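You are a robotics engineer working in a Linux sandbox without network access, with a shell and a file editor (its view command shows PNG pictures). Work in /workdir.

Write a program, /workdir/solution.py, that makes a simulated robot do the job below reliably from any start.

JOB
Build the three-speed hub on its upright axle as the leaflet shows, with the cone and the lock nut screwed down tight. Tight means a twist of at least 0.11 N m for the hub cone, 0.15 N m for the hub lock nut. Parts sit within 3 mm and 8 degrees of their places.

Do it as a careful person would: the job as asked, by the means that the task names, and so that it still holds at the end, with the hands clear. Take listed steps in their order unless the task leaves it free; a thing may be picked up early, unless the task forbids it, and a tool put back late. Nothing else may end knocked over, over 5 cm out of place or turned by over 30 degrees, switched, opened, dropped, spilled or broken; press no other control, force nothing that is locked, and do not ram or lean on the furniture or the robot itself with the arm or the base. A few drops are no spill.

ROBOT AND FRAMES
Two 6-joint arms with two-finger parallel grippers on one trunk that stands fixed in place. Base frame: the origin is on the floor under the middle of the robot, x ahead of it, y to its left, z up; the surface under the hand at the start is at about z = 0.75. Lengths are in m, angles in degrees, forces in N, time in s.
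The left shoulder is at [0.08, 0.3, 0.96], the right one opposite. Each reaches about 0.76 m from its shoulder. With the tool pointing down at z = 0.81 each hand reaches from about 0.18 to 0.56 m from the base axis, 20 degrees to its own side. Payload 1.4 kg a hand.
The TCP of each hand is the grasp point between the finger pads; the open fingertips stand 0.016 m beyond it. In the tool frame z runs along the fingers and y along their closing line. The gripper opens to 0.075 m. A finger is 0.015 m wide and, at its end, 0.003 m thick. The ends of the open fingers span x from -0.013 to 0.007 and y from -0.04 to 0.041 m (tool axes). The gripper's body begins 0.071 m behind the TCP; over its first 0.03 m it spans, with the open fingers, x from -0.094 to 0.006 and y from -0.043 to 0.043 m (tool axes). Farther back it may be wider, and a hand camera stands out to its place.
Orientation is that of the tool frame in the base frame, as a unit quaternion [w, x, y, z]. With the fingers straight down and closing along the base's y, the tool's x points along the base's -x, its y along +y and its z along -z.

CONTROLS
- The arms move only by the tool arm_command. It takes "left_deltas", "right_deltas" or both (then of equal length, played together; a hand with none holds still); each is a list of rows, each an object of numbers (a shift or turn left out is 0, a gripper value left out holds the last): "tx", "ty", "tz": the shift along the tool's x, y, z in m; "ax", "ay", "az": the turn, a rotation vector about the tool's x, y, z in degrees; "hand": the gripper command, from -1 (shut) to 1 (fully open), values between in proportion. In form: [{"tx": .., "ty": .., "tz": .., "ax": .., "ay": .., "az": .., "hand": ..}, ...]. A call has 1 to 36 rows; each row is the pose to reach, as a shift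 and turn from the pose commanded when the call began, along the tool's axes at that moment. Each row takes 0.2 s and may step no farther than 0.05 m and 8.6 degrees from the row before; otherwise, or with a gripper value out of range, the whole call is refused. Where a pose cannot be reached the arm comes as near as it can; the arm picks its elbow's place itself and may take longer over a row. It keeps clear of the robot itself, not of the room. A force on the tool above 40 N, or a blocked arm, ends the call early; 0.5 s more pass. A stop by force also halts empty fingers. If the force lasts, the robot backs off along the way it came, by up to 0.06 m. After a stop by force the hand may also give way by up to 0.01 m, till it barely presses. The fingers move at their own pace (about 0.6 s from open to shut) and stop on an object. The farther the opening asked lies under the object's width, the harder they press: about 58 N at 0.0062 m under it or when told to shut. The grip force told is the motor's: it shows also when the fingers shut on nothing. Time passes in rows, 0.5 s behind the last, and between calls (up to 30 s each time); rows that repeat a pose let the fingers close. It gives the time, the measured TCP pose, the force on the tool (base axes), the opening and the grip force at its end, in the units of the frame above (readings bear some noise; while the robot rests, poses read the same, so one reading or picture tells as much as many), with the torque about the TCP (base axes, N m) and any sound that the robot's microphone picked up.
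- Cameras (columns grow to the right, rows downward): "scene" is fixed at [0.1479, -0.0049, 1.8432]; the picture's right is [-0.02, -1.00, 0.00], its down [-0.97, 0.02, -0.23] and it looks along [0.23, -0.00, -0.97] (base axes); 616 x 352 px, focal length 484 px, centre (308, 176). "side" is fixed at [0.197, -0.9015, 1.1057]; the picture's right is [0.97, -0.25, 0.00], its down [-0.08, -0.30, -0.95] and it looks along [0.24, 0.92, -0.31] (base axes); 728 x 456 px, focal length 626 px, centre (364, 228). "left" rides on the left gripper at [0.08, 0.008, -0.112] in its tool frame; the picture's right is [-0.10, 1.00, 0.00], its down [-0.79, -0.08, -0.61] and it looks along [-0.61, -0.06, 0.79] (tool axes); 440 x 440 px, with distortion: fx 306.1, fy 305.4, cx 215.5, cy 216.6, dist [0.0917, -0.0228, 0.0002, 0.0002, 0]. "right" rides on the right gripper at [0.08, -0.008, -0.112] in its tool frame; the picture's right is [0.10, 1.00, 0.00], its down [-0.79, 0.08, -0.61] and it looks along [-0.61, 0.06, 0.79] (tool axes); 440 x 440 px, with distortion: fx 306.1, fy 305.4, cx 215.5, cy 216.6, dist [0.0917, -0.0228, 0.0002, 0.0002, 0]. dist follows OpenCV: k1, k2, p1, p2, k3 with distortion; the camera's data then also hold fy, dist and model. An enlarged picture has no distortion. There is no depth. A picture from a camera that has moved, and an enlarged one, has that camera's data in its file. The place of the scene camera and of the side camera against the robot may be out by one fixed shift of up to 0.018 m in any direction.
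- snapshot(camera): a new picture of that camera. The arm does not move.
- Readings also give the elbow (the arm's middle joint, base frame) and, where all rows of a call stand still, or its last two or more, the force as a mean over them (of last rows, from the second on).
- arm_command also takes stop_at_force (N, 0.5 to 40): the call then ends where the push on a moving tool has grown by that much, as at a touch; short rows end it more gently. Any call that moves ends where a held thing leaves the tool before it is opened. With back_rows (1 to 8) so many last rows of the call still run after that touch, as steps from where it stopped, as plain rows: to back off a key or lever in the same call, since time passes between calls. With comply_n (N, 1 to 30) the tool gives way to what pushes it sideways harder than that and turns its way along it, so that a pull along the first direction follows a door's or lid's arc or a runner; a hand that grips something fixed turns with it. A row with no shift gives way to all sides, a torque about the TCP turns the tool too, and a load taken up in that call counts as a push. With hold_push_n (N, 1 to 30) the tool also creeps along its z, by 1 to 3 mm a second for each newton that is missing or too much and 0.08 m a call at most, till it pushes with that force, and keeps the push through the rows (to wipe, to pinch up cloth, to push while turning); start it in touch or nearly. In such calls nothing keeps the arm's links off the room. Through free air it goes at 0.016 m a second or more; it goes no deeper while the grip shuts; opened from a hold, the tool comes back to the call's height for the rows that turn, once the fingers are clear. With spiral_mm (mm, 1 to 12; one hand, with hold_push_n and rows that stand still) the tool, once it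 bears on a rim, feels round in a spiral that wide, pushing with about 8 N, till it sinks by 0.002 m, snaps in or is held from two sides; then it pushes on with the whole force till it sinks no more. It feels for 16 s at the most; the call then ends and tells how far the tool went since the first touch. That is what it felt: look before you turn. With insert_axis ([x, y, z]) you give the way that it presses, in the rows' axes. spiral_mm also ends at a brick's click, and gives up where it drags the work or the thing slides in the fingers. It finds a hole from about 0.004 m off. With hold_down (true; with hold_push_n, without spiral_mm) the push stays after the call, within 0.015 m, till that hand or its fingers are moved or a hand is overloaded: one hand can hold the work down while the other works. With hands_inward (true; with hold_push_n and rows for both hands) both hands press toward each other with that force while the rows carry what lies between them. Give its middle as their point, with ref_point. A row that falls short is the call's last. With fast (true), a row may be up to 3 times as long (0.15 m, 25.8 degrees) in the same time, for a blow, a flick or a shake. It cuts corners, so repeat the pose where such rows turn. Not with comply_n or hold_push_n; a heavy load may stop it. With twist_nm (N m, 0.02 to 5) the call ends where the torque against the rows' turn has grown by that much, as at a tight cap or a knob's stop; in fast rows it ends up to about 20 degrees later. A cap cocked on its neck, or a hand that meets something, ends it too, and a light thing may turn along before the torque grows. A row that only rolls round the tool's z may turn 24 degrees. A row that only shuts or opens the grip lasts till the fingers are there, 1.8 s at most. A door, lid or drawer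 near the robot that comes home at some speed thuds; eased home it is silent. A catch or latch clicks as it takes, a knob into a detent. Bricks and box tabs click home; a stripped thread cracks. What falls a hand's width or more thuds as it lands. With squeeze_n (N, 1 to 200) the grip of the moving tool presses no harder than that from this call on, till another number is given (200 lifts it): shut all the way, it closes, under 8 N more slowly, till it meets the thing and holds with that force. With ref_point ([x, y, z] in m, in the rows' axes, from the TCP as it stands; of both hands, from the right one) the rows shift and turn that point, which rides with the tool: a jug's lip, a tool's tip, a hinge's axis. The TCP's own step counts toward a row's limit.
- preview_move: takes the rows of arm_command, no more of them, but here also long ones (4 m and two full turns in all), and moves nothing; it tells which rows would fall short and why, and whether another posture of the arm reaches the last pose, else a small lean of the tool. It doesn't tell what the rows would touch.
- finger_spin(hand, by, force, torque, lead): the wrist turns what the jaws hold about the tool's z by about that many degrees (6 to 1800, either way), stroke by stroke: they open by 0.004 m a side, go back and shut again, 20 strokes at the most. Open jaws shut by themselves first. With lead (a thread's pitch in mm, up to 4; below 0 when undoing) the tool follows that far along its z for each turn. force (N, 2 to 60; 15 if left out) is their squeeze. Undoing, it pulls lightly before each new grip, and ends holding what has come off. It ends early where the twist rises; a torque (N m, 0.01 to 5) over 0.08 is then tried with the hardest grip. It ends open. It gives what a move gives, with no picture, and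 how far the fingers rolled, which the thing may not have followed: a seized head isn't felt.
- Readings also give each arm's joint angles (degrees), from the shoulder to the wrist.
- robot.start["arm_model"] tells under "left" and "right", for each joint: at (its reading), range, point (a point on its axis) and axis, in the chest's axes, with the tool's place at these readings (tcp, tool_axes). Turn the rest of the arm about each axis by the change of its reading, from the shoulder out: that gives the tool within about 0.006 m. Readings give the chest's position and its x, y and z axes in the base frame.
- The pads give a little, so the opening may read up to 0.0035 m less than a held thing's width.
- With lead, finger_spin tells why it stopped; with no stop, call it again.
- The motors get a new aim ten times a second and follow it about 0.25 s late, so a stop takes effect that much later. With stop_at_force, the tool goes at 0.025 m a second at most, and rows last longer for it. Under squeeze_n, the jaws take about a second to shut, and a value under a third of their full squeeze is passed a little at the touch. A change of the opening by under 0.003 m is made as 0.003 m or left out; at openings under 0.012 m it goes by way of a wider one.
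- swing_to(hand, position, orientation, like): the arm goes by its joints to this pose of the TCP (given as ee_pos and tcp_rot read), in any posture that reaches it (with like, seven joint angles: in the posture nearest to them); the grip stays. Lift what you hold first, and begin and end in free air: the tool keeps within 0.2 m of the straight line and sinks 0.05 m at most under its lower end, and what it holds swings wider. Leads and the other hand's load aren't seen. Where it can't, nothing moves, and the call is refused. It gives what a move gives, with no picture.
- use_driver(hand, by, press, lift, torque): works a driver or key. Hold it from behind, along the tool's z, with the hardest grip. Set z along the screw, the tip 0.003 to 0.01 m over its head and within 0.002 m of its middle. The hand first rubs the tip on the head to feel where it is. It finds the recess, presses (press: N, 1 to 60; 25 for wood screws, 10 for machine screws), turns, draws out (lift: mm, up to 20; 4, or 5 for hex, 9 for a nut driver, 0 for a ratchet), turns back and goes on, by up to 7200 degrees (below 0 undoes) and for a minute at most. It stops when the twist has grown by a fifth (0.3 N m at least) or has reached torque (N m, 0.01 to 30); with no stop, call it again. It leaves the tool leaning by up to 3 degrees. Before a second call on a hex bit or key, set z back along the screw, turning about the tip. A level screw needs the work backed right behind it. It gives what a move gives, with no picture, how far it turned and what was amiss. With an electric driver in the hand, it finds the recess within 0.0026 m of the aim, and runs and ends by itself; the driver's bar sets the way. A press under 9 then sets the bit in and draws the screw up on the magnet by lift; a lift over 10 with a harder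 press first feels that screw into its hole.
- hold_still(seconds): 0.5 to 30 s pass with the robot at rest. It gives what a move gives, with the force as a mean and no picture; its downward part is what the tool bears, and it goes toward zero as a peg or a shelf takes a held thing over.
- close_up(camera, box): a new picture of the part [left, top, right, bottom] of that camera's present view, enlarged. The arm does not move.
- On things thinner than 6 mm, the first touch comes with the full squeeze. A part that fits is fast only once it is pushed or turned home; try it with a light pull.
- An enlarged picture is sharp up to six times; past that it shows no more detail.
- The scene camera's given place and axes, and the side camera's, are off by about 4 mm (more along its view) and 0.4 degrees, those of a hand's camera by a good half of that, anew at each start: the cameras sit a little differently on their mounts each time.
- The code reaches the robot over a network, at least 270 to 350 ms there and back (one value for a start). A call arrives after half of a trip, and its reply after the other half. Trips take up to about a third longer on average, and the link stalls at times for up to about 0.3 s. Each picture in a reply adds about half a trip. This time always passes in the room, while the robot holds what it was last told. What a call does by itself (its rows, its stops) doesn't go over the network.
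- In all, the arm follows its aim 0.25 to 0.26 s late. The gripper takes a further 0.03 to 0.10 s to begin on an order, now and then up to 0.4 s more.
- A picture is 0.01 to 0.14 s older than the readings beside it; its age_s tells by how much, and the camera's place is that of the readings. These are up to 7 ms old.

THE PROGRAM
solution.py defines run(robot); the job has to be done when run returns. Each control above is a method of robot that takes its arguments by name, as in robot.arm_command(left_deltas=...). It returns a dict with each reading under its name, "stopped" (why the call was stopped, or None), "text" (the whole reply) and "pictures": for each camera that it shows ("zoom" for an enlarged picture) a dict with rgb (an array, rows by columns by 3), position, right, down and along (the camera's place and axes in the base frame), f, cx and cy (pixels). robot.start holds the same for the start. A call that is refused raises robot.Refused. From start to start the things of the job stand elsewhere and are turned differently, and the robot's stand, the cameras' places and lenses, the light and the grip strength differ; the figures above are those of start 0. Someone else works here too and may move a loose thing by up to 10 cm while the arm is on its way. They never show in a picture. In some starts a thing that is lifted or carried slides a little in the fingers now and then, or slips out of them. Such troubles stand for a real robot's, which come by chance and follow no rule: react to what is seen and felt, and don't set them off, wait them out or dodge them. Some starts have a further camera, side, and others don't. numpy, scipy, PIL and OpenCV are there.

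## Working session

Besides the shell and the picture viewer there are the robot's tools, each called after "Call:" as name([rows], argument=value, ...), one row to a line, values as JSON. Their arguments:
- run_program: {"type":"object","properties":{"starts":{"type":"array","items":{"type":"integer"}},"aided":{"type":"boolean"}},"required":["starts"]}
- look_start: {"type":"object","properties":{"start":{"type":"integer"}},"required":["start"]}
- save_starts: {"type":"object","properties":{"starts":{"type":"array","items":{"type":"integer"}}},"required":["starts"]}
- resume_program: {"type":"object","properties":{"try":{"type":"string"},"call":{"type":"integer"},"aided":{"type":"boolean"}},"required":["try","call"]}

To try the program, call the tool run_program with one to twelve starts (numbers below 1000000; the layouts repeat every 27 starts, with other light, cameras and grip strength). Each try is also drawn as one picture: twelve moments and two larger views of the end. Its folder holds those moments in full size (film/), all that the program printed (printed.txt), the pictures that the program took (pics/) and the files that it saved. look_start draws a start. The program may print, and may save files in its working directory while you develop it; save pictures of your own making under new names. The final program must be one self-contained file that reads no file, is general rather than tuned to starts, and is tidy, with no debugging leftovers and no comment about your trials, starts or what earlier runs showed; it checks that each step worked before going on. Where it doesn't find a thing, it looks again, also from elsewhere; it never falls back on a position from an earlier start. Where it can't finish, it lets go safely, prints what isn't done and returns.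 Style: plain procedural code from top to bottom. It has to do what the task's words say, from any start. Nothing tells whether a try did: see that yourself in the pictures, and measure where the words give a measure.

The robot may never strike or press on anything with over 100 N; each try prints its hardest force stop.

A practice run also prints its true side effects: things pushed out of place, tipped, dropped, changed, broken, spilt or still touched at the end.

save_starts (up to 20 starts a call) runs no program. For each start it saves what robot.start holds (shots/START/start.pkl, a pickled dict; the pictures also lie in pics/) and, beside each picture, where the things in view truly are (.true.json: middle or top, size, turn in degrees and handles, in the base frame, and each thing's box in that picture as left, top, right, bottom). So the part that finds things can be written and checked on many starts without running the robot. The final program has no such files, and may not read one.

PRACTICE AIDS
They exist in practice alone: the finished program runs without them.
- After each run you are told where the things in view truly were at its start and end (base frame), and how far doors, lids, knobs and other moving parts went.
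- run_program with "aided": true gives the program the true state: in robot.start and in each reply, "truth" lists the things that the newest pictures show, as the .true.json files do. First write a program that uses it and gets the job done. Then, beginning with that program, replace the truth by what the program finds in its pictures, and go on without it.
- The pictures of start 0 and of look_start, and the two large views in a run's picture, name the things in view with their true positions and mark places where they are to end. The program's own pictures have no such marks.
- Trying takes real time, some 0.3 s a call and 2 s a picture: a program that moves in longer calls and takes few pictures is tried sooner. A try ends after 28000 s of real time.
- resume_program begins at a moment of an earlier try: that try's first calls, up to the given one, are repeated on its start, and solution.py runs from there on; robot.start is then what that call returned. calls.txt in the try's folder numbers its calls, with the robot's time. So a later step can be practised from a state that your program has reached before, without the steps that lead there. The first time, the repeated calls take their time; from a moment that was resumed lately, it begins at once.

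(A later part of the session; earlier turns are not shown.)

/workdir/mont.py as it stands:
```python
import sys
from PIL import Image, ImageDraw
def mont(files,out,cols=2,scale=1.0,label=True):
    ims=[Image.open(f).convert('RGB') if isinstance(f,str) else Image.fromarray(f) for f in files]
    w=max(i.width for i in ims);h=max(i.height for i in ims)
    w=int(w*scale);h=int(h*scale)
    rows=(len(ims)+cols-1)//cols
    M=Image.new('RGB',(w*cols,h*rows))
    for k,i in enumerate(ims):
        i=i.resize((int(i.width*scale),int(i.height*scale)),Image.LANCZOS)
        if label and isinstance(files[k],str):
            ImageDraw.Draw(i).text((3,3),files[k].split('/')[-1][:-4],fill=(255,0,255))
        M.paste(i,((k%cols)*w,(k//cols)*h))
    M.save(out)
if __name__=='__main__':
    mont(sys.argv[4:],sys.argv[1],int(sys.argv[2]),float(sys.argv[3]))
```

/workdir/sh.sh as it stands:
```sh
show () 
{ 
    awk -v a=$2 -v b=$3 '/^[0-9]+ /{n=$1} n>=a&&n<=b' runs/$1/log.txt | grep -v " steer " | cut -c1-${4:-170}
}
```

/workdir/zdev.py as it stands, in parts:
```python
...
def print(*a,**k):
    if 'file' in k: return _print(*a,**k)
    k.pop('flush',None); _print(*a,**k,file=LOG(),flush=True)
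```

```bash
cd /workdir && . ./sh.sh; show 067_start311 974 1030 | head -70; cat src/g_search.py
```

```text
983 1500 scan right [471. -300. 1000.] 24 [230. -445. 895. 525.] [array([748., 85., 750.])] 2085
984 1500 identify hub shell 0.56 | gear ring 0.22 |
985 1500 identify hub shell 0.64 | tipped hub shell 0.28 |
986 1500 identify small ball cage 0.70 | large ball cage 0.24 |
987 1500 identify small ball cage 0.69 | large ball cage 0.18 |
987 1500 FOUND small ball cage [581.85 -240.73] 0.0 0.69
987 1500 identify tipped hub shell 0.16 | tipped hub shell 0.14 |
988 1500 identify tipped hub shell 0.43 | tipped hub shell 0.16 |
990 1540 scan right [530. -299. 1002.] 24 [230. -445. 895. 525.] [array([748., 85., 750.])] 450
991 1540 identify hub shell 0.67 | tipped hub shell 0.30 |
993 1550 scan right [470. -301. 997.] 24 [230. -445. 895. 525.] [array([748., 85., 750.])] 353
994 1550 identify hub shell 0.56 | gear ring 0.23 |
995 1550 identify hub shell 0.63 | tipped hub shell 0.28 |
996 1550 identify tipped hub shell 0.13 | tipped hub shell 0.13 |
997 1550 identify tipped hub shell 0.42 | tipped hub shell 0.14 |
999 1581 scan right [532. -300. 1003.] 24 [230. -445. 895. 525.] [array([748., 85., 750.])] 339
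1000 1581 identify hub shell 0.67 | tipped hub shell 0.30 |
1002 1590 scan right [470. -300. 1000.] 24 [230. -445. 895. 525.] [array([748., 85., 750.])] 333
1003 1590 identify tipped hub shell 0.14 | tipped hub shell 0.13 |
1005 1601 scan right [340. -225. 999.] 0 [230. -445. 895. 525.] [array([748., 85., 750.])] 17311
1006 1601 identify tipped hub shell 0.17 | lock nut 0.17 |
1011 1615 scan left [290. 300. 1000.] 0 [230. -445. 895. 525.] [array([748., 85., 750.])] 9878
1013 1618 scan left [468. 299. 1002.] 12 [230. -445. 895. 525.] [array([748., 85., 750.])] 4659
1017 1625 scan right [454. -197. 1001.] 24 [230. -445. 895. 525.] [array([748., 85., 750.])] 2763
1018 1625 identify hub shell 0.58 | gear ring 0.26 |
1019 1625 identify hub shell 0.65 | gear ring 0.25 |
1020 1625 identify tipped hub shell 0.13 | tipped hub shell 0.12 |
1021 1625 identify gear ring 0.19 | tipped hub shell 0.18 |
1023 1659 scan right [225. -256. 1000.] 0 [230. -445. 895. 525.] [array([748., 85., 750.])] 1604
1027 1666 scan left [209. 385. 999.] 0 [230. -445. 895. 525.] [array([748., 85., 750.])] 703
# ---------------------------------------------------------------- telling parts from the wood

WOOD = np.array([0.20, 0.32], np.float32)
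# For each colour: its tint against the wood, and the least and the most that it stands out.
COLOURS = {"brass": ((0.08, 0.6), 0, 2), "grey": ((-0.2, -0.3), 0, 0.7), "blue": ((-0.34, -0.68), 0.55, 2),
           "green": ((-0.9, 0.1), 0.4, 3), "red": ((0.66, -0.2), 0.3, 3)}
# The gear ring's wall may mirror the wood, so that only its top stands out.
GEAR_RING_TOP = [slab(41.9, 42.4, 24.2, 21)]
KINDS = list({kind.name: kind for kind in ORDER}.values())


def against_wood(view):
    """Each pixel's tint less that of the wood round it, and how far apart the two are."""
    tint = (tints(view)[..., :2] - view.arm.grey).astype(np.float32)
    coarse = cv2.resize(tint, (55, 55), interpolation=cv2.INTER_AREA)
    wood = np.broadcast_to(WOOD, coarse.shape)
    for blur, within in ((25, 0.18), (8, 0.12), (5, 0.1)):
        like = (np.linalg.norm((coarse - wood) * (1.5, 1), axis=2, keepdims=True) < within).astype(np.float32)
        weight = cv2.GaussianBlur(like, (0, 0), blur)[..., None]
        wood = (cv2.GaussianBlur(coarse * like, (0, 0), blur) + 0.01 * wood) / (weight + 0.01)
    tint = tint - cv2.resize(wood, tint.shape[1::-1])
    return tint, np.linalg.norm(tint * (1.5, 1), axis=2)


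def silhouette(view, shape, T, shrink=1):
    """The pixels that a shape or a tuple of convex solids covers at pose T (camera frame)."""
    mask = np.zeros((view.rgb.shape[0] // shrink, view.rgb.shape[1] // shrink), np.uint8)

    def pixels(points):
        return (((to_pixels(view, apply(T, points)) + 0.5) / shrink - 0.5).clip(-3000, 3000) * 8).round().astype(np.int32)

    for piece in shape:
        if isinstance(shape, tuple):
            cv2.fillConvexPoly(mask, cv2.convexHull(pixels(piece.corners)), 1, shift=3)
        else:
            spacing = 1.5 if abs(piece["frame"][2, 2]) > 0.9 else 0.4
            for z in np.linspace(piece["low"], piece["high"], 2 + int((piece["high"] - piece["low"]) / spacing)):
                loops = [apply(piece["frame"], np.c_[loop, np.full(len(loop), z)]) for loop in piece["loops"]]
                cv2.fillPoly(mask, [pixels(loop) for loop in loops], 1, shift=3)
    return mask


def grown(mask, radius):
    return cv2.dilate(mask.astype(np.uint8), cv2.getStructuringElement(cv2.MORPH_ELLIPSE, (2 * int(radius) + 1,) * 2))


def quartered(image):
    return cv2.resize(image.astype(np.float32), None, fx=0.25, fy=0.25, interpolation=cv2.INTER_AREA)


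def summed(image, mask):
    """For each pixel: the sum of the image under the mask laid over it."""
    return cv2.filter2D(image.astype(np.float32), -1, mask.astype(np.float32), borderType=cv2.BORDER_CONSTANT)


def colour_map(tint, apart, colour):
    """For each pixel: 1 if it has a part's colour, 0 if it is wood, a little for any other colour."""
    middle, least, most = COLOURS[colour]
    alike = (tint @ unit(np.array(middle)) > 0.8 * np.linalg.norm(tint, axis=2)) & (apart > least) & (apart < most)
    return np.clip((apart - 0.08) / 0.1, 0, 1) * np.where(alike, 1.0, 0.25)


def known_pixels(job, view, margin):
    """The pixels that show the gripper, the stand, the leaflet or a part already found, widened by margin millimetres."""
    back, size = inverse(view.eye), np.array(view.rgb.shape[1::-1])
    mask = silhouette(view, gripper_solids(view.arm.width, 2.5)[:-1], inverse(view.arm.mount))
    for shape, T in [(STAND + AXLE, job.stand), (job.leaflet, np.eye(4))] + [(part.kind.shape, part.pose) for part in job.parts]:
        depth = max((back @ T)[2, 3], 200) if isinstance(shape, list) else 400
        off_middle = np.abs(to_pixels(view, (back @ T)[:3, 3]) - size / 2)
        if isinstance(shape, tuple) or (off_middle < size / 2 + 170 * view.f / depth).all():
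            mask |= grown(silhouette(view, shape, back @ T), 1 + margin * view.f / depth)
    return mask > 0


def slide(view, shape, at, maps):
    """Slides a shape's silhouette over the picture. Returns how well it fills a patch of its colour, and the pose there."""
    like, odd, free = maps
    T = inverse(view.eye) @ at
    inside = silhouette(view, shape, T, 4)
    ring = grown(inside, 2 + view.f / T[2, 3]) - grown(inside, 1)
    if not inside.any():
        return 0.0, at
    x, y, w, h = cv2.boundingRect(ring | inside)
    inside, ring = inside[y:y + h, x:x + w], ring[y:y + h, x:x + w]
    fill = summed(like * free, inside) / np.maximum(summed(free, inside), 0.75 * inside.sum())
    fill -= summed(odd * free, ring) / np.maximum(summed(free, ring), 1)
    row, column = np.unravel_index(fill.argmax(), fill.shape)
    shift = 4 * np.array([column - x - w // 2, row - y - h // 2])
    return fill.max(), pose(on_level(view, to_pixels(view, T[:3, 3]) + shift, TABLE) - at[:3, 3]) @ at


def lying_spread(kind, reach):
    """How far the pose of a part on the table may be out. It is less sure how a tipped one has come to rest."""
    height, tilt = (2, 3) if kind.proper else (1, 0.3)
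    return reach, reach, height, tilt, tilt, 5 if kind.period else 0.01


def fit_lying(view, kind, at, reach, screens):
    """Fits a part that lies near a pose, whichever way it is turned. Returns its pose and the share of its edges found."""
    spread = lying_spread(kind, reach)
    fits = [locate([view], kind.shape, at, spread, reach, screens)]
    if kind.period:
        back, middle = inverse(view.eye), pose((kind.middle, 0, 0))
        turned = [fits[0][0] @ middle @ spin(turn) @ inverse(middle) for turn in np.arange(7.5, kind.period - 3, 7.5)]
        turned.sort(key=lambda T: -edge_score(view, kind.shape, back @ T))
        fits += [locate([view], kind.shape, T, spread, 2, screens) for T in turned[:1 + int(kind.period // 120)]]
    T, found = max(fits, key=lambda fit: fit[1])
    return pose(T[:3, 3], (0, 0, heading(T[:, 0]))), found


def identify(job, view, kinds):
    """The best match between one of the kinds and something unknown in an enlarged picture, as a part with its score."""
    tint, apart = against_wood(view)
    free, odd = quartered(~known_pixels(job, view, 1.5)), quartered(apart > 0.16)
    likes = {colour: quartered(colour_map(tint, apart, colour)) for colour in COLOURS}
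    guesses = []
    for kind in kinds:
        middle = on_level(view, np.array(view.rgb.shape[1::-1]) / 2, TABLE + kind.height / 2) * (1, 1, 0) + UP * TABLE
        yaws = np.arange(0, kind.period or 1, 6.5 if kind is DRIVER else 15 if kind.proper or kind in (PAWL, CLUTCH) else 30)
        for sector in np.array_split(yaws, 4 if kind.proper and kind.period == 360 else 1):
            slid = [slide(view, shape, pose(middle, (0, 0, yaw)) @ pose((-kind.middle, 0, 0)), (likes[kind.colour], odd, free))
                    for yaw in sector for shape in [kind.shape] + [GEAR_RING_TOP] * (kind is GEAR_RING)]
            guesses.append((*max(slid, key=lambda guess: guess[0]), kind))
    parts = []
    for fill, at, kind in sorted(guesses, key=lambda guess: -guess[0])[:4 + 3 * (len(kinds) - len(KINDS))]:
        if fill > 0.2:
            T, found = fit_lying(view, kind, at, 8 if kind.proper else 3, screens_near(job, at[:3, 3]))
            T[2, 3] = TABLE
            parts.append(SimpleNamespace(kind=kind, pose=T, score=found * (0.5 + 0.5 * fill), fitted=False, done=False,
                                         base=None, seat=None, way=None))
    note("identify", view, sorted(parts, key=lambda part: -part.score))
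    return max(parts, key=lambda part: part.score, default=None)


# ---------------------------------------------------------------- searching the table

CELL = 5
CELLS = np.stack(np.meshgrid(np.arange(170, 900, CELL), np.arange(-660, 661, CELL), [TABLE], indexing="ij"), -1)[:, :, 0]
LEAFLET = np.r_[box((-3, 250), (-220, 220), (0,)), box((110, 150), (-220, 220), (270,))]


def within_table(job, points):
    return ((points[..., :2] > job.table[0]) & (points[..., :2] < job.table[1])).all(-1)


def map_room(job, wood, looked):
    """Takes the table's edges from where wood was seen, and the leaflet from the wide patch behind the stand without any."""
    solid = cv2.morphologyEx(wood.astype(np.uint8), cv2.MORPH_OPEN, np.ones((5, 5)))
    xs, ys = CELLS[solid.sum(1) > 12, 0, 0], CELLS[0, solid.sum(0) > 12, 1]
    if len(xs) and len(ys):
        job.table = np.array([(xs.min(), ys.min()), (xs.max(), ys.max())])
        job.walls = walls(max(ys.max(), 400), max(xs.max(), 760))
    offsets = np.stack(np.meshgrid(*[np.arange(-250, 251, CELL)] * 2, indexing="ij"), -1)
    behind_stand, best = (CELLS[..., 0] > job.stand[0, 3] + 70) & (np.abs(CELLS[..., 1] - job.stand[1, 3]) < 250), 1.35
    for yaw in range(-20, 21, 2):
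        depth, side = offsets @ toward(yaw)[:2], np.abs(offsets @ toward(yaw + 90)[:2])
        inside = (depth > 0) & (depth < 80) & (side < 210)
        around = (depth > -30) & (depth < 80) & (side < 240) & ~inside
        score = behind_stand * (summed(looked & ~wood, inside / inside.sum()) + summed(wood, around / around.sum()))
        if score.max() > best:
            best, foot = score.max(), pose(CELLS.reshape(-1, 3)[score.argmax()], (0, 0, yaw))
            job.leaflet = (convex(apply(foot, LEAFLET)),)


def wood_cells(view, apart, gripper):
    """The cells of the table that a picture shows as bare wood, and those that it shows at all."""
    local = apply(inverse(view.eye), CELLS)
    pixels, near = to_pixels(view, local), (local[..., 2] > 50) & (np.linalg.norm(local, axis=2) < 700)
    plain = (apart < 0.11) & (np.linalg.norm((tints(view)[..., :2] - view.arm.grey - WOOD) * (1.5, 1), axis=2) < 0.22)
    plain &= grown(cv2.erode(np.uint8(apart > 0.16), np.ones((2, 2))), 3) == 0
    return (near & (sample(np.float32(image & ~gripper), pixels) > 0.9) for image in (plain, np.ones_like(plain)))


def odd_patches(job, view, apart, gripper, bulky):
    """The places and widths of patches on the table that are neither wood nor anything known, the largest first.

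    One that is not seen whole counts only if its area is over bulky.
    """
    rows, columns = np.indices(apart.shape)
    odd = (apart > 0.16) & ~known_pixels(job, view, 5) & within_table(job, on_level(view, np.dstack([columns, rows]), TABLE))
    odd = cv2.morphologyEx(odd.astype(np.uint8), cv2.MORPH_OPEN, np.ones((2, 2)))
    odd = cv2.morphologyEx(odd, cv2.MORPH_CLOSE, np.ones((5, 5)))
    count, labels, stats, _ = cv2.connectedComponentsWithStats(odd)
    cut = grown(gripper, 2) > 0
    cut[:3] = cut[:, :3] = cut[:, -3:] = True
    patches = []
    for k in 1 + np.argsort(-stats[1:count, cv2.CC_STAT_AREA]):
        place = on_level(view, stats[k, :2] + stats[k, 2:4] / 2, TABLE + 8)
        scale = apply(inverse(view.eye), place)[2] / view.f
        area, width = stats[k, cv2.CC_STAT_AREA] * scale ** 2, stats[k, 2:4].max() * scale
        near = np.linalg.norm(place - view.eye[:3, 3]) < 580
        if near and area > max(45, 0.1 * width ** 2) and width < 190 and (area > bulky or not cut[labels == k].any()):
            patches.append((place, width))
    return patches


def middle_of(part):
    return apply(part.pose, (part.kind.middle, 0, 0))


def cut_off(view, part):
    pixels = to_pixels(view, apply(inverse(view.eye) @ part.pose, part.kind.studs))
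    return (pixels < 2).any() or (pixels > np.array(view.rgb.shape[1::-1]) - 3).any()


def overlap(part, other):
    """Tells whether two finds claim the same place. A tipped part may well overhang a part of another kind."""
    if part.kind.proper and part.kind.proper is not (other.kind.proper or other.kind):
        return False
    return np.linalg.norm((middle_of(other) - middle_of(part))[:2]) < 0.7 * (other.kind.radius + part.kind.radius)


def name_patch(job, arm, kinds, place, width):
    """Enlarges a patch and notes the parts in it. Tells whether there were any."""
    view, count = close_up(arm, place, 1.3 * width + 25), len(job.parts)
    while (part := identify(job, view, kinds)) is not None and part.score > 0.44:
        if cut_off(view, part):
            centred = close_up(arm, middle_of(part) + UP * part.kind.height / 2, 2.6 * part.kind.radius + 25)
            whole = identify(job, centred, kinds)
            part = whole if whole is not None and whole.score > 0.44 else part
        rivals = [other for other in job.parts if not other.fitted and overlap(part, other)]
        if any(other.score >= part.score for other in rivals):
            break
        job.parts = [other for other in job.parts if all(other is not rival for rival in rivals)] + [part]
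        note("FOUND", part.kind.name, middle_of(part)[:2], heading(part.pose[:, 0]), part.score)
    return len(job.parts) > count


def lookouts(arm):
    """Poses high above the table from which the arm can look over it."""
    poses = [tool_pose(arm.points[0] * (1, 1, 0) + reach * toward(yaw) + (0, 0, 1000), yaw, pitch)
             for reach, yaw, pitch in product(range(170, 471, 60), arm.outward * np.arange(-75, 61, 15), (-12, 0, 12, 24))]
    return [T for T in poses if 170 < T[0, 3] < 530 and arm.outward * T[1, 3] > 0 and reaches(arm, T, 5)]


def in_sight(arm, T, cells, screens):
    """Which cells the camera sees from near by and past the shut fingers and the screens, with the tool at T."""
    eye = T @ arm.mount
    local = apply(inverse(eye), cells)
    across, down = np.abs(local[:, 0]) / np.maximum(local[:, 2], 1), local[:, 1] / np.maximum(local[:, 2], 1)
    seen = (across < 0.62) & (down > -0.62) & (down < np.minimum(0.3, 1.3 * across - 0.24))
    seen &= np.linalg.norm(local, axis=1) < 530
    seen[seen] = ~covered(screens, cells[seen], eye[:3, 3])
    return seen


def tall_things(job):
    solids = [apply(job.stand, prism(10, 0, AXLE_TIP)), apply(job.stand, box((-22, 22), (-26, 26), (0, 20)))]
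    solids += [apply(part.pose, prism(part.kind.radius, 0, part.kind.height))
               for part in job.parts if part.pose[2, 3] + part.kind.height > TABLE + 20]
    return tuple(convex(corners) for corners in solids) + job.leaflet


def taken_cells(job):
    """The cells under and close round the stand, the leaflet and the parts already found."""
    taken = (np.abs(apply(inverse(job.stand), CELLS)[..., :2]) < (42, 62)).all(2)
    for solid in job.leaflet:
        taken |= distance_to(solid, CELLS.reshape(-1, 3) + 5 * UP).reshape(taken.shape) < 8
    for part in job.parts:
        taken |= np.linalg.norm((CELLS - middle_of(part))[..., :2], axis=2) < part.kind.radius + 7
    return taken


def go_to_lookout(job, weights, least):
    """Moves the arm that can see most of the weighted cells for the shortest way. Returns it, or None if none sees enough."""
    cells, weights, screens = CELLS[weights > 0], weights[weights > 0], tall_things(job)
    stride, options = 1 + len(cells) // 1200, []
    for arm in job.arms:
        other = other_arm(job, arm)
        for T in arm.lookouts:
            gain = stride * weights[::stride] @ in_sight(arm, T, cells[::stride], screens)
            way = np.linalg.norm(difference(T, arm.aim) * (1, 1, 1, 4, 4, 4))
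            if gain > least and way > 50:
                options.append((gain / (600 + way + np.linalg.norm(difference(parking_pose(other), other.aim)[:3])), arm, T))
    for _, arm, T in sorted(options, key=lambda option: -option[0]):
        if clearance(job, T, gripper_solids(0), job.fixed_points) > 15:
            make_room(job, arm, T)
            if arm.opening:
                set_fingers(arm, 0, squeeze_n=200)
            if plan_route(job, arm, arm.aim, T):
                travel(job, arm, T)
                return arm
    return None


def missing(job):
    found = [part.kind.proper or part.kind for part in job.parts]
    return [kind for kind in KINDS if found.count(kind) < ORDER.count(kind)]


def search(job, near=None, mapping=False):
    """Looks over the table, or the part of it near a point, for parts not yet found; with mapping, also for its edges."""
    area = (np.abs(CELLS[..., 1] - job.stand[1, 3]) < 500) & (CELLS[..., 0] < 770)
    area &= True if near is None else np.linalg.norm(CELLS[..., :2] - near[:2], axis=2) < 135
    wood, looked, tries, puzzles = np.zeros_like(area), np.zeros_like(area), np.zeros(area.shape), []
    for _ in range(30 if near is None else 6):
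        unknown = area & ~wood & ~taken_cells(job) & (within_table(job, CELLS) | (mapping & ~looked))
        unknown = cv2.morphologyEx(unknown.astype(np.uint8), cv2.MORPH_OPEN, np.ones((2, 2))) > 0
        if not missing(job):
            unknown &= mapping & ~looked
        arm = go_to_lookout(job, unknown * 0.3 ** tries, 2 if missing(job) else 400)
        if arm is None:
            break
        view = snapshot(arm)
        apart, gripper = against_wood(view)[1], silhouette(view, gripper_solids(arm.width, 2.5)[:-1], inverse(arm.mount)) > 0
        bare, shown = wood_cells(view, apart, gripper)
        wood, looked = wood | bare, looked | shown
        tries += in_sight(arm, arm.aim, CELLS.reshape(-1, 3), tall_things(job)).reshape(area.shape)
        if mapping:
            map_room(job, wood, looked)
        note("scan", job, view, wood, looked, unknown)
        done = []
        while missing(job):
            bulky = 3000 if SHELL in missing(job) and not mapping else np.inf
            patches = [(place, width) for place, width in odd_patches(job, view, apart, gripper, bulky)
                       if sum(np.linalg.norm(place - other) < 15 for other in puzzles + 2 * done) < 2]
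            if not patches:
                break
            done.append(patches[0][0])
            tipped = [kind for kind in TIPPED if not mapping and kind.proper in missing(job)]
            if not name_patch(job, arm, KINDS + tipped, *patches[0]):
                puzzles.append(patches[0][0])
```

```bash
cd /workdir && cat > t97.py <<'EOF'
import glob,re,sys,collections
C=collections.Counter()
for f in sorted(glob.glob('runs/0[456]*/log.txt')):
    L=open(f,errors='ignore').read().split('\n'); mapping=True
    for i,l in enumerate(L):
        if l.startswith('CHECKPOINT'): mapping=False
        m=re.match(r'\d+ \d+ identify ([a-z ]+) ([\d.]+) \|',l)
        if m and float(m[2])>0.44:
            nxt=' '.join(L[i+1:i+3])
            if 'FOUND' not in nxt: C[(mapping,m[1])]+=1; 
            if 'FOUND' not in nxt and m[1] in('hub shell','gear ring','sprocket driver','brass ball ring','planet carrier','pawl plate'): print(f,l)
print(C)
EOF
python3 t97.py | tail -40; . ./sh.sh; show 067_start309 392 440 | head -40; show 067_start301 735 790 | head -40;  show 067_start305 1083 1300 | grep -v "scan" | head -70
```

```text
runs/050_start324/log.txt 839 1324 identify planet carrier 0.45 | tipped planet carrier 0.29 |
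runs/067_start301/log.txt 807 1220 identify gear ring 0.60 | tipped gear ring 0.30 |
runs/067_start301/log.txt 831 1266 identify gear ring 0.60 | tipped gear ring 0.37 |
runs/067_start301/log.txt 887 1368 identify gear ring 0.58 | tipped gear ring 0.32 |
runs/067_start301/log.txt 898 1392 identify gear ring 0.57 | tipped gear ring 0.30 |
runs/067_start301/log.txt 910 1415 identify gear ring 0.60 | tipped gear ring 0.28 |
runs/067_start301/log.txt 919 1435 identify gear ring 0.61 | tipped gear ring 0.33 |
runs/067_start301/log.txt 972 1534 identify gear ring 0.53 | tipped gear ring 0.20 |
runs/067_start301/log.txt 1045 1676 identify gear ring 0.59 | tipped gear ring 0.29 |
runs/067_start305/log.txt 284 426 identify planet carrier 0.60 | pawl plate 0.26 |
runs/067_start311/log.txt 984 1500 identify hub shell 0.56 | gear ring 0.22 |
runs/067_start311/log.txt 985 1500 identify hub shell 0.64 | tipped hub shell 0.28 |
runs/067_start311/log.txt 991 1540 identify hub shell 0.67 | tipped hub shell 0.30 |
runs/067_start311/log.txt 994 1550 identify hub shell 0.56 | gear ring 0.23 |
runs/067_start311/log.txt 995 1550 identify hub shell 0.63 | tipped hub shell 0.28 |
runs/067_start311/log.txt 1000 1581 identify hub shell 0.67 | tipped hub shell 0.30 |
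runs/067_start311/log.txt 1018 1625 identify hub shell 0.58 | gear ring 0.26 |
runs/067_start311/log.txt 1019 1625 identify hub shell 0.65 | gear ring 0.25 |
runs/067_start311/log.txt 1032 1674 identify hub shell 0.67 | tipped hub shell 0.29 |
runs/067_start311/log.txt 1035 1682 identify hub shell 0.64 | tipped hub shell 0.31 |
runs/067_start311/log.txt 1044 1703 identify hub shell 0.55 | gear ring 0.23 |
runs/067_start311/log.txt 1045 1703 identify hub shell 0.63 | tipped hub shell 0.27 |
runs/067_start311/log.txt 1062 1754 identify hub shell 0.57 | gear ring 0.25 |
runs/067_start311/log.txt 1063 1754 identify hub shell 0.66 | tipped hub shell 0.26 |
runs/067_start311/log.txt 1070 1790 identify hub shell 0.64 | gear ring 0.26 |
runs/067_start311/log.txt 1071 1790 identify hub shell 0.67 | tipped hub shell 0.28 |
runs/067_start311/log.txt 1081 1825 identify hub shell 0.55 | gear ring 0.23 |
runs/067_start311/log.txt 1082 1825 identify hub shell 0.64 | tipped hub shell 0.28 |
runs/067_start311/log.txt 1091 1854 identify hub shell 0.56 | gear ring 0.23 |
runs/067_start311/log.txt 1092 1854 identify hub shell 0.63 | tipped hub shell 0.29 |
runs/067_start311/log.txt 1095 1872 identify hub shell 0.66 | tipped hub shell 0.32 |
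runs/067_start311/log.txt 1106 1894 identify hub shell 0.63 | gear ring 0.26 |
runs/067_start311/log.txt 1107 1894 identify hub shell 0.67 | tipped hub shell 0.28 |
runs/067_start311/log.txt 1109 1894 identify hub shell 0.67 | tipped hub shell 0.29 |
runs/067_start311/log.txt 1127 1954 identify hub shell 0.55 | gear ring 0.23 |
runs/067_start311/log.txt 1128 1954 identify hub shell 0.64 | tipped hub shell 0.28 |
runs/067_start311/log.txt 1133 1985 identify hub shell 0.67 | tipped hub shell 0.29 |
runs/067_start311/log.txt 1146 2012 identify hub shell 0.55 | gear ring 0.23 |
runs/067_start311/log.txt 1147 2012 identify hub shell 0.63 | tipped hub shell 0.28 |
Counter({(False, 'hub shell'): 29, (False, 'small ball cage'): 9, (False, 'tipped sprocket driver'): 8, (False, 'gear ring'): 8, (True, 'blue pawl'): 2, (False, 'tipped lock nut'): 2, (True, 'planet carrier'): 1, (False, 'large ball cage'): 1, (False, 'lock nut'): 1, (False, 'planet carrier'): 1, (False, 'tipped hub shell'): 1})
392 567 hand left brass ball ring 0.61 [0.04 1.61 -0.25 0.08 -0.37 -0.]
   [call 394 arm_command] stopped=None ['heard: thud']
DROPPED brass ball ring [-193.2   90.4  153.3] call 394
Trouble: the brass ball ring was dropped.
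399 580 scan left [227. 255. 1000.] 12 [170. -660. 885. 570.] [array([768., 73., 750.])] 1886
404 590 scan right [204. -49. 999.] 24 [170. -660. 885. 570.] [array([768., 73., 750.])] 406
406 593 scan right [263. -94. 998.] 13 [170. -660. 885. 570.] [array([768., 73., 750.])] 329
408 596 scan right [206. -48. 1000.] 24 [170. -660. 885. 570.] [array([768., 73., 750.])] 327
410 599 scan right [205. -49. 1000.] 0 [170. -660. 885. 570.] [array([768., 73., 750.])] 327
412 602 scan right [206. -49. 999.] 24 [170. -660. 885. 570.] [array([768., 73., 750.])] 326
414 606 scan right [265. -96. 999.] 1 [170. -660. 885. 570.] [array([768., 73., 750.])] 19540
415 606 identify 
419 614 scan left [410. 300. 1000.] 12 [170. -660. 885. 570.] [array([768., 73., 750.])] 13483
423 620 scan right [341. -226. 998.] 0 [170. -660. 885. 570.] [array([768., 73., 750.])] 8146
424 620 identify 
425 620 identify 
429 629 scan left [282. 360. 998.] 0 [170. -660. 885. 570.] [array([768., 73., 750.])] 4925
433 635 scan right [232. -301. 1001.] 0 [170. -660. 885. 570.] [array([768., 73., 750.])] 3442
435 639 scan right [467. -301. 1000.] 24 [170. -660. 885. 570.] [array([768., 73., 750.])] 2467
439 646 scan left [470. 301. 1001.] 24 [170. -660. 885. 570.] [array([768., 73., 750.])] 1574
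742 1097 scan right [340. -225. 1000.] 12 [170. -580. 875. 575.] [array([752., 83., 750.])] 1948
743 1097 identify small ball cage 0.61 | large ball cage 0.16 |
745 1101 scan right [284. -240. 1000.] 12 [170. -580. 875. 575.] [array([752., 83., 750.])] 10
746 1101 identify small ball cage 0.57 | large ball cage 0.20 |
748 1106 scan right [340. -225. 1000.] 0 [170. -580. 875. 575.] [array([752., 83., 750.])] 19757
749 1106 identify small ball cage 0.63 | large ball cage 0.19 |
754 1115 scan left [231. 300. 1000.] 0 [170. -580. 875. 575.] [array([752., 83., 750.])] 13191
755 1115 identify lock nut 0.68 | planet carrier 0.11 |
755 1115 FOUND lock nut [286.06 115.93] 38.5 0.68
755 1115 identify planet carrier 0.11 | lock nut 0.10 |
756 1115 identify tipped gear ring 0.17 | tipped gear ring 0.17 |
758 1127 scan left [470. 300. 1001.] 12 [170. -580. 875. 575.] [array([752., 83., 750.])] 6892
759 1127 identify tipped gear ring 0.21 | tipped gear ring 0.20 |
763 1137 scan right [226. -256. 1000.] 0 [170. -580. 875. 575.] [array([752., 83., 750.])] 4538
765 1141 scan right [454. -195. 1000.] 24 [170. -580. 875. 575.] [array([752., 83., 750.])] 3140
769 1148 scan left [208. 385. 1000.] 0 [170. -580. 875. 575.] [array([752., 83., 750.])] 1852
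773 1156 scan right [225. -344. 999.] 0 [170. -580. 875. 575.] [array([752., 83., 750.])] 1373
774 1156 identify hub shell 0.67 | tipped gear ring 0.20 |
774 1156 FOUND hub shell [286.46 -249.62] 0.0 0.67
774 1156 identify 
775 1156 identify lock nut 0.02 | hub cone 0.02 |
776 1156 identify lock nut 0.18 | hub cone 0.09 |
777 1156 identify gear ring 0.10 | lock nut 0.08 |
778 1156 identify lock nut 0.02 |
779 1156 identify 
780 1156 identify 
781 1156 identify sliding clutch 0.01 | lock nut 0.01 |
785 1180 scan left [209. 214. 1000.] 0 [170. -580. 875. 575.] [array([752., 83., 750.])] 984
786 1180 identify tipped gear ring 0.13 | tipped gear ring 0.13 |
790 1191 scan right [469. -301. 1002.] 12 [170. -580. 875. 575.] [array([752., 83., 750.])] 915
1093 1635 identify tipped hub shell 0.29 | tipped hub shell 0.27 |
1096 1643 identify tipped hub shell 0.30 | tipped hub shell 0.24 |
1097 1643 identify tipped hub shell 0.16 | lock nut 0.12 |
1100 1656 identify tipped hub shell 0.34 | tipped hub shell 0.30 |
1103 1665 identify lock nut 0.21 | tipped hub shell 0.18 |
1111 1680 identify lock nut 0.16 | hub cone 0.14 |
1128 1713 identify tipped hub shell 0.31 | tipped hub shell 0.28 |
1147 1752 identify tipped hub shell 0.31 | tipped hub shell 0.26 |
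1182 1820 identify lock nut 0.26 | tipped hub shell 0.20 |
1197 1849 identify tipped hub shell 0.29 | tipped hub shell 0.27 |
1224 1903 identify tipped hub shell 0.32 | tipped hub shell 0.29 |
Trouble: no hub shell is to be seen.
1267 1985 identify lock nut 0.26 | hub cone 0.13 |
1274 2000 identify tipped hub shell 0.44 | tipped hub shell 0.30 |
1275 2000 identify tipped hub shell 0.38 | tipped hub shell 0.32 |
1275 2000 FOUND tipped hub shell [205.8 -260.4] -1.16 0.44
1275 2000 identify hub cone 0.10 | lock nut 0.10 |
1275 2000 TURNOVER tipped hub shell right -10 0 4.0 70 [301.41 49.88 837.37] 55.44
1278 2019 look right tipped hub shell 0.62 [-0.39 1.75 -3.32 0. 0. -0.09]
1282 2025 look right tipped hub shell 0.27 [0.01 -0.97 -2.88 -2.17 0. -0.87]
Trouble: the tipped hub shell is not where it lay.
```

```bash
cd /workdir && . ./sh.sh; show 067_start301 790 860 | grep -v scan| head -40; cd runs; python3 ../mont.py ../m.png 4 0.75 067_start301/n0807_id*.jpg 067_start301/n0831_id*.jpg 067_start301/n0887_id*.jpg  067_start305/n1100_id*.jpg 067_start305/n1274_id*.jpg 067_start305/n1278_look.jpg 067_start305/n1282_look.jpg 067_start309/n0399_scan.jpg 067_start309/n0404_scan.jpg 067_start309/n0414_scan.jpg
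```

```text
807 1220 identify gear ring 0.60 | tipped gear ring 0.30 |
814 1234 identify small ball cage 0.60 | lock nut 0.22 |
823 1252 identify 
824 1252 identify lock nut 0.17 | hub cone 0.10 |
825 1252 identify lock nut 0.09 | sliding clutch 0.08 |
826 1252 identify tipped gear ring 0.15 | hub cone 0.08 |
827 1252 identify planet gear 0.15 |
828 1252 identify 
831 1266 identify gear ring 0.60 | tipped gear ring 0.37 |
846 1293 identify small ball cage 0.61 | large ball cage 0.17 |
```

View /workdir/m.png

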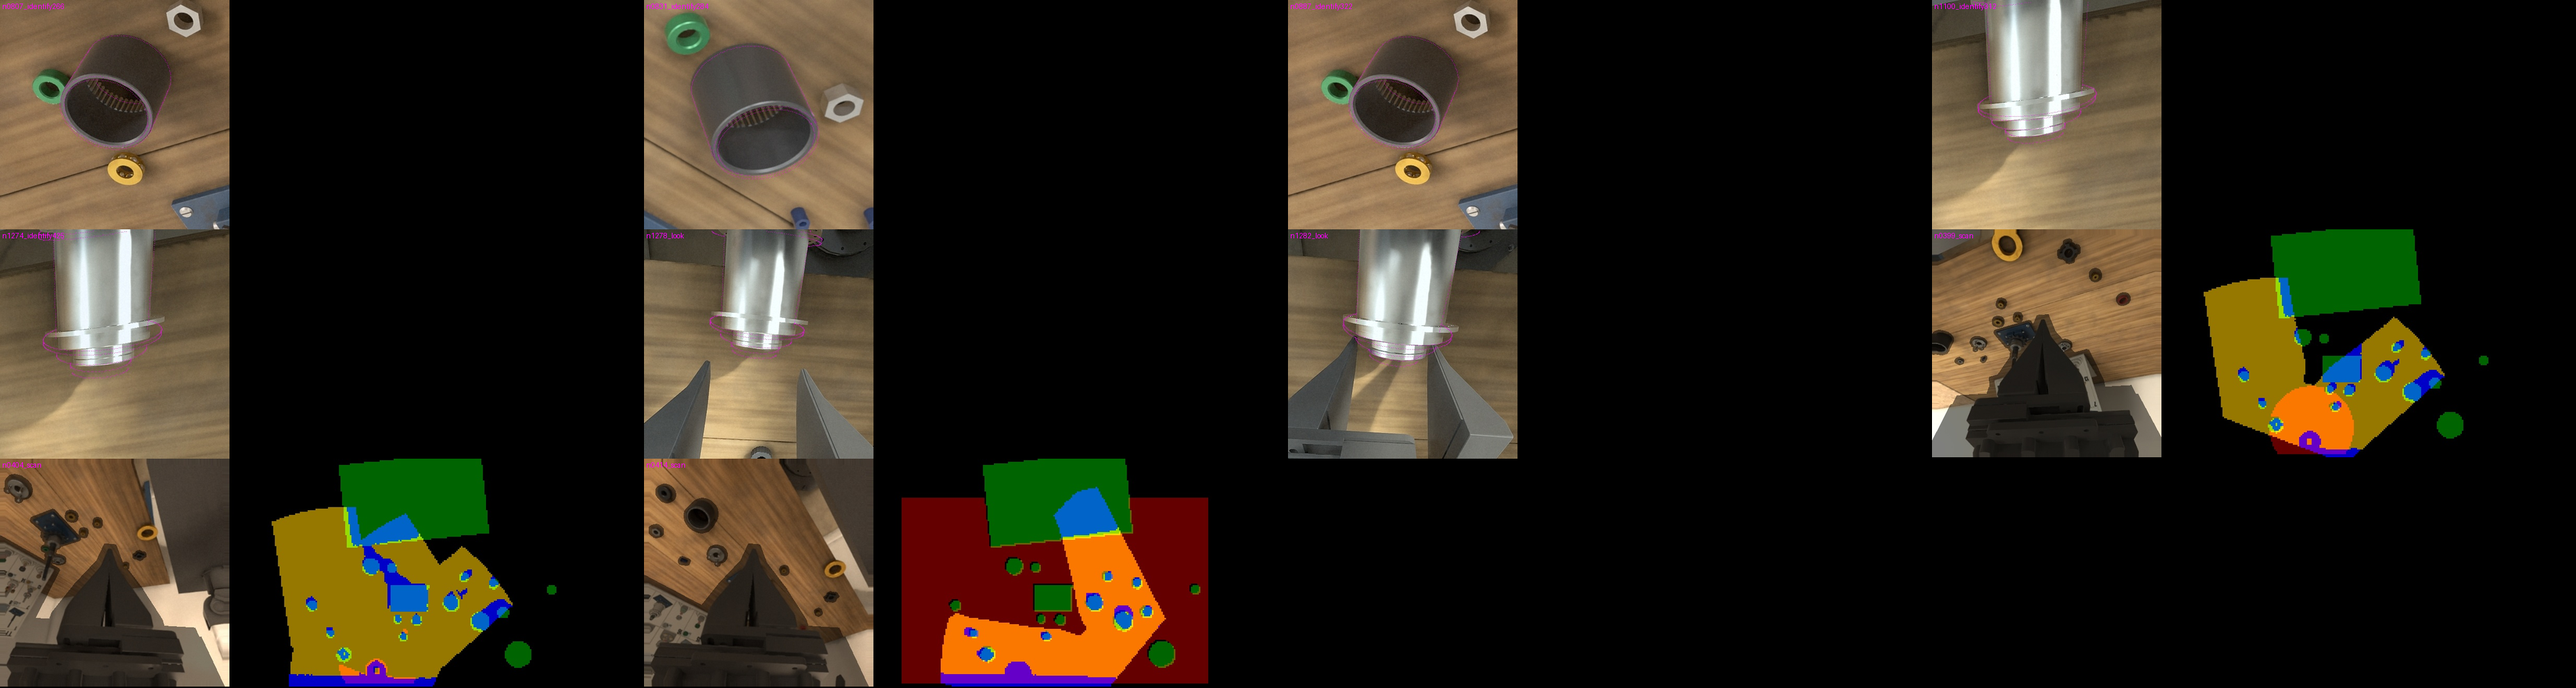

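```bash
cd /workdir && sed -n 28,140p src/h_plan.py; grep -n "^def " src/h_plan.py; sed -n '/^def choose_turnover/,/^def choose_lift_off/p' src/h_plan.py | head -120
```

```text
PINNED = {PLANET.name: (CARRIER, PLANET_PINS), PAWL.name: (PLATE, [T @ spin(8) for T in PAWL_PINS]),
          PLATE.name: (CARRIER, [spin(angle) @ pose((0, 0, 20)) for angle in (0, 120, 240)])}


def fitted(job, kind):
    return [part for part in job.parts if part.kind is kind and part.fitted]


def lying(job, kind):
    return [part for part in job.parts if part.kind is kind and not part.fitted]


def above_seat(part):
    return part.pose[2, 3] - TABLE - SEATS[part.kind.name]


def seat_of(job, part):
    """A pose on the axle or pin that takes a part."""
    return job.stand if part.base is None else part.base.pose @ part.seat


def free_pins(job, kind):
    """The part whose pins take this kind, and the free seats on it."""
    if kind.name not in PINNED:
        return None, []
    base, seats = PINNED[kind.name]
    return fitted(job, base)[0], [seat for seat in seats if not any(part.seat is seat for part in fitted(job, kind))]


def width_of(kind, grip):
    """How wide a part is between the fingers. A pawl is narrow across, and a part on its side may be taken by its faces."""
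    if abs(wrap(grip, 180)) < 45:
        return 8.0 if kind is PAWL else kind.width
    return kind.proper.height if kind.proper in REVERSIBLE else kind.width


def hold_of(kind, grip, pitch, lowest=0.0):
    """The tool's pose in a part's frame: the pads' lowest corner at the foot of the band, the part amid the pads."""
    low, high = max(kind.band[0], lowest), kind.band[1]
    slope, rise = np.tan(np.radians(pitch)), 13 * np.sin(np.radians(pitch))
    level = min(5, (high - low) / 2 + 1) + min(0, rise)
    front = level / slope if level < rise else 13 * np.cos(np.radians(pitch)) + (level - rise) * np.tan(np.radians(30 - pitch))
    back = level / slope if level < 0 else -level * slope
    T = tool_pose((0, 0, 0), grip, pitch)
    foot = (kind.grasp, 0, low - min(0, rise)) + kind.aside * toward(grip + 90)
    return pose(foot - toward(grip) * (front + back) / 2 - apply(T, (6, 0, 15))) @ T


def line_of_sight(arm):
    eye = arm.stated_mount[:3, 3]
    return convex(np.r_[box(*[(-3, 3)] * 3) + eye, box(*[(-5, 5)] * 3) + 0.3 * eye + (0, 0, 6)])


def failed_pick(arm, at, pitch):
    """What job.tried holds for each time that a hand failed to take a part from about there."""
    return arm.side, pitch, *np.round(at[:2, 3] / 30)


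def best_grips(job, arm, part, at, pitch, grips, most=1, gap=FINGER_GAP, lowest=0.0):
    """The grips by which the arm can take a part that lies at a pose, the most natural first, with their costs.

    The fingers come down with that gap to the part, no lower than lowest, and need about as much room on their outside.
    """
    if arm.outward * at[1, 3] < -CROSSING or job.tried.count(failed_pick(arm, at, pitch)) >= 2:
        return []
    points = obstacles(job, arm, part, parking_pose(other_arm(job, arm)))
    points = points[(np.linalg.norm(points[:, :2] - at[:2, 3], axis=1) < 230) & (points[:, 2] > TABLE + lowest - 0.3)]
    turns = {grip: abs(wrap(heading(at[:, 0]) + grip - bearing(arm, at[:3, 3]))) for grip in grips}
    found, sight = [], line_of_sight(arm)
    for grip in sorted((grip for grip in grips if turns[grip] < 115), key=turns.get):
        if len(found) >= most and turns[grip] / 40 > sorted(found)[most - 1][0]:
            break
        T = at @ hold_of(part.kind, grip, pitch, lowest)
        solids = gripper_solids(width_of(part.kind, grip) + 2 * gap) + ((WRIST_MOTOR,) if pitch < -5 else ())
        room = clearance(job, T, (sight,), points, floor=False) + 2
        for height in (0, 15, 40, 80):
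            room = min(room, clearance(job, raised(T, height), solids, points, floor=False)) if room > gap - 1.5 else room
        near_trunk = min(distance_to(TRUNK[0], apply(T, solid.corners)).min() for solid in solids) < 25
        if room > gap - 1.5 and reaches(arm, T) and reaches(arm, raised(T, 45)) and not (near_trunk and meets_body(arm, T)):
            found.append((turns[grip] / 40 + max(0, 10 - room) / 3 + stretch(arm, T) / 9, grip))
    return sorted(found)[:most]


def over_seat(job, kind, yaw, grip, height):
    """A part's pose at a height over its seat, when the hand holds it by grip and heads along yaw. Pins are on the near side."""
    T = spin(yaw - grip)
    if kind is PAWL:
        T = T @ inverse(PINNED[kind.name][1][0])
        T = pose(-T[:3, 3]) @ spin(yaw - grip)
    if kind is PLANET:
        T = pose(-np.hypot(*PLANET_PINS[0][:2, 3]) * toward(yaw)) @ T
    return pose((*job.stand[:2, 3], TABLE + height - T[2, 3])) @ T


def base_turn(job, kind, yaw, grip):
    """The least turn of the pins' bearer that brings a free seat under a part brought along yaw, and that seat."""
    base, seats = free_pins(job, kind)
    T = inverse(job.stand) @ over_seat(job, kind, yaw, grip, 0)
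    places = [inverse(job.stand) @ base.pose @ seat for seat in seats]
    pointer = 3 if kind is PLANET else 0
    turns = [wrap(heading(T[:, pointer]) - heading(place[:, pointer])) for place in places]
    best = int(np.argmin(np.abs(turns)))
    return turns[best], seats[best]


def turning_cost(job, kind, yaw, grip):
    """The cost of turning the pins' bearer for a part. For the plate it can't be turned: the gear ring covers it by then."""
    turn = abs(base_turn(job, kind, yaw, grip)[0]) if kind.name in PINNED else 0
    return 0 if turn <= 6 else np.inf if kind is PLATE else 1.5 + turn / 120


def over_hub(job, T, within=45):
    return np.linalg.norm(T[:2, 3] - job.stand[:2, 3]) < within
32:def fitted(job, kind):
36:def lying(job, kind):
40:def above_seat(part):
44:def seat_of(job, part):
49:def free_pins(job, kind):
57:def width_of(kind, grip):
64:def hold_of(kind, grip, pitch, lowest=0.0):
76:def line_of_sight(arm):
81:def failed_pick(arm, at, pitch):
86:def best_grips(job, arm, part, at, pitch, grips, most=1, gap=FINGER_GAP, lowest=0.0):
111:def over_seat(job, kind, yaw, grip, height):
122:def base_turn(job, kind, yaw, grip):
133:def turning_cost(job, kind, yaw, grip):
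139:def over_hub(job, T, within=45):
143:def perched(job, part):
148:def footing(part):
154:def off_hub(job, points):
158:def best_berths(job, arm, kind, pitch):
172:def choose_way(job, part, at, berths, gap=FINGER_GAP):
193:def awkward(kind):
198:def free_spots(job, part, width=240, most=10):
211:def picks(job, part, gap, lowest=0.0):
221:def choose_relay(job, part, berths, gap, limit):
241:def hemmed_in(job, part):
249:def choose_rescue(job, part):
257:def lean_after(kind, hold, pitch):
263:def turnover_spot(job, part, way):
276:def choose_turnover(job, part):
295:def tilts(job, part):
314:def can_go_on(job, part, at):
325:def choose_tilting(job, part):
344:def around_hub(job, arm, part):
350:def can_straddle(job, arm, part, yaw, pitch, points):
355:def swing_range(job, arm, part, pitch):
366:def choose_swing(job, part, least=30):
375:def choose_lift_off(job, part):
def choose_turnover(job, part):
    """How to take a tipped part, to what pitch to bring the hand, which way to roll the part then, and where; or None."""
    kind, ways = part.kind, []
    for gap, arm, pitch in product((FINGER_GAP, 2), job.arms, (-35, -30, -20, -10, 0, 30, 40, 50)):
        for cost, grip in best_grips(job, arm, part, part.pose, pitch, kind.grips, 2, gap):
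            hold = hold_of(kind, grip, pitch)
            for end in (50, 40, -20, -30, -35):
                lean = lean_after(kind, hold, end)
                if lean < lean_after(kind, hold, pitch) - 55:
                    ways.append(SimpleNamespace(cost=cost + max(lean, 15) / 8 - gap + job.tried.count((arm.side, pitch)), arm=arm,
                                                pitch=pitch, grip=grip, gap=gap, lowest=0.0, end=end,
                                                roll=np.sign(pitch - end) * (lean > 35)))
    for way in sorted(ways, key=lambda way: way.cost)[:20]:
        way.at = turnover_spot(job, part, way)
        if way.at is not None:
            return way
    return None


def tilts(job, part):
    """The ways to take the tipped shell and pitch the hand till it can be brought to its next rest, or only to move it.

    A finger in its bore has little room to lean toward the bore's middle, so there the hand has to end up over the shell.
    """
    kind = part.kind
    for gap, arm, pitch in product((FINGER_GAP, 2), job.arms, range(-20, 51, 10)):
        for cost, grip in best_grips(job, arm, part, part.pose, pitch, kind.grips, 2, gap):
            hold = hold_of(kind, grip, pitch)
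            lowest = min(apply(part.pose @ hold, solid.corners)[:, 2].min() for solid in gripper_solids(WIDEST))
            if lowest < TABLE + 15 or kind.aside and lean_after(kind, hold, 15) < 143:
                continue
            for end in range(-30, pitch + 1 if kind.aside else 71, 10):
                miss = abs(lean_after(kind, hold, end) - kind.rest)
                if miss < 32 or end == pitch:
                    extra = max(miss, 10) / 8 + abs(end - pitch) / 30 - gap + job.tried.count((arm.side, pitch))
                    yield SimpleNamespace(cost=cost + extra, arm=arm, pitch=pitch, grip=grip, gap=gap, lowest=0.0, end=end)


def can_go_on(job, part, at):
    """Tells whether the tipped shell, let go at a pose, comes upright or to a rest from which it can be tilted."""
    kind, frame = part.kind, at @ part.kind.shape[0]["frame"]
    if lean_of(frame) < 45:
        return True
    if lean_of(at) > 5:
        kind, at = SHELL_ON_SIDE, pose((*apply(frame, 35 * UP)[:2], TABLE), (0, 0, heading(frame[:, 2])))
    then = SimpleNamespace(**{**vars(job), "parts": [other for other in job.parts if other is not part]})
    return any(way.gap > 2 and way.end != way.pitch for way in tilts(then, SimpleNamespace(kind=kind, pose=at)))


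def choose_tilting(job, part):
    """The best way to tilt the shell, or else to place it better for that, with the tool's pose for setting it down."""
    kind, spots = part.kind, free_spots(job, part, 380, 40)
    ways = sorted(tilts(job, part), key=lambda way: way.cost)
    for way in [way for way in ways if way.end != way.pitch][:12] + [way for way in ways if way.end == way.pitch][:4]:
        arm, grip = way.arm, inverse(hold_of(kind, way.grip, way.pitch))
        solids, points = (*gripper_solids(WIDEST), WRIST_MOTOR), obstacles(job, arm, part, parking_pose(other_arm(job, arm)))
        way.flatten = kind.aside and way.end != way.pitch
        for turn, spot in product((0, 30, -30, 60, -60, 90, -90), spots):
            at = tool_pose((0, 0, 0), bearing(arm, spot) + turn, way.end)
            load = apply(at @ grip, kind.studs)
            way.at = pose((*spot - (load.min(0) + load.max(0))[:2] / 2, TABLE - load[:, 2].min())) @ at
            poses = raised(way.at, FLAT_HEIGHT - way.at[2, 3] if way.flatten else 0), raised(way.at, 60)
            if arm.outward * spot[1] > -CROSSING and all(clearance(job, T, solids, points) > 15 for T in poses):
                if all(reaches(arm, T) for T in poses) and can_go_on(job, part, way.at @ grip):
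                    return way
    raise Lost(part, "lies where no hand can stand it up")


def around_hub(job, arm, part):
    """Points on what an arm has to keep clear of while it holds a part on the axle, with the other arm parked."""
    points = obstacles(job, arm, part, parking_pose(other_arm(job, arm)))
    return np.r_[off_hub(job, points), apply(job.stand, studs(AXLE[-1:]))]


def can_straddle(job, arm, part, yaw, pitch, points):
    T, solids = footing(part) @ hold_of(part.kind, yaw, pitch), gripper_solids(part.kind.width + 2 * SWING_GAP)
    return reaches(arm, T, 5) and stretch(arm, T) <= 17 and clearance(job, T, solids, points) >= 4


def swing_range(job, arm, part, pitch):
    """The widest run of headings along which the arm can hold a part that sits on the axle."""
    points, natural, ends = around_hub(job, arm, part), bearing(arm, part.pose[:3, 3]), []
    for sense in (-1, 1):
        angle = 0
        while abs(angle) <= 75 and can_straddle(job, arm, part, natural + angle, pitch, points):
            angle += 5 * sense
        ends.append(natural + angle - 5 * sense)
    return ends


def choose_swing(job, part, least=30):
    """The arm, the pitch and the headings for turning a part on the axle."""
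    options = [(arm, pitch, *swing_range(job, arm, part, pitch)) for arm in job.arms for pitch in (25, 30, 35, 40, 45)]
    arm, pitch, low, high = max(options, key=lambda option: min(option[3] - option[2], 130) - option[1] / 2)
    if high - low < least:
        raise Trouble(f"no arm can turn the {part.kind.name}")
    return SimpleNamespace(arm=arm, pitch=pitch, low=low, high=high)


def choose_lift_off(job, part):
```

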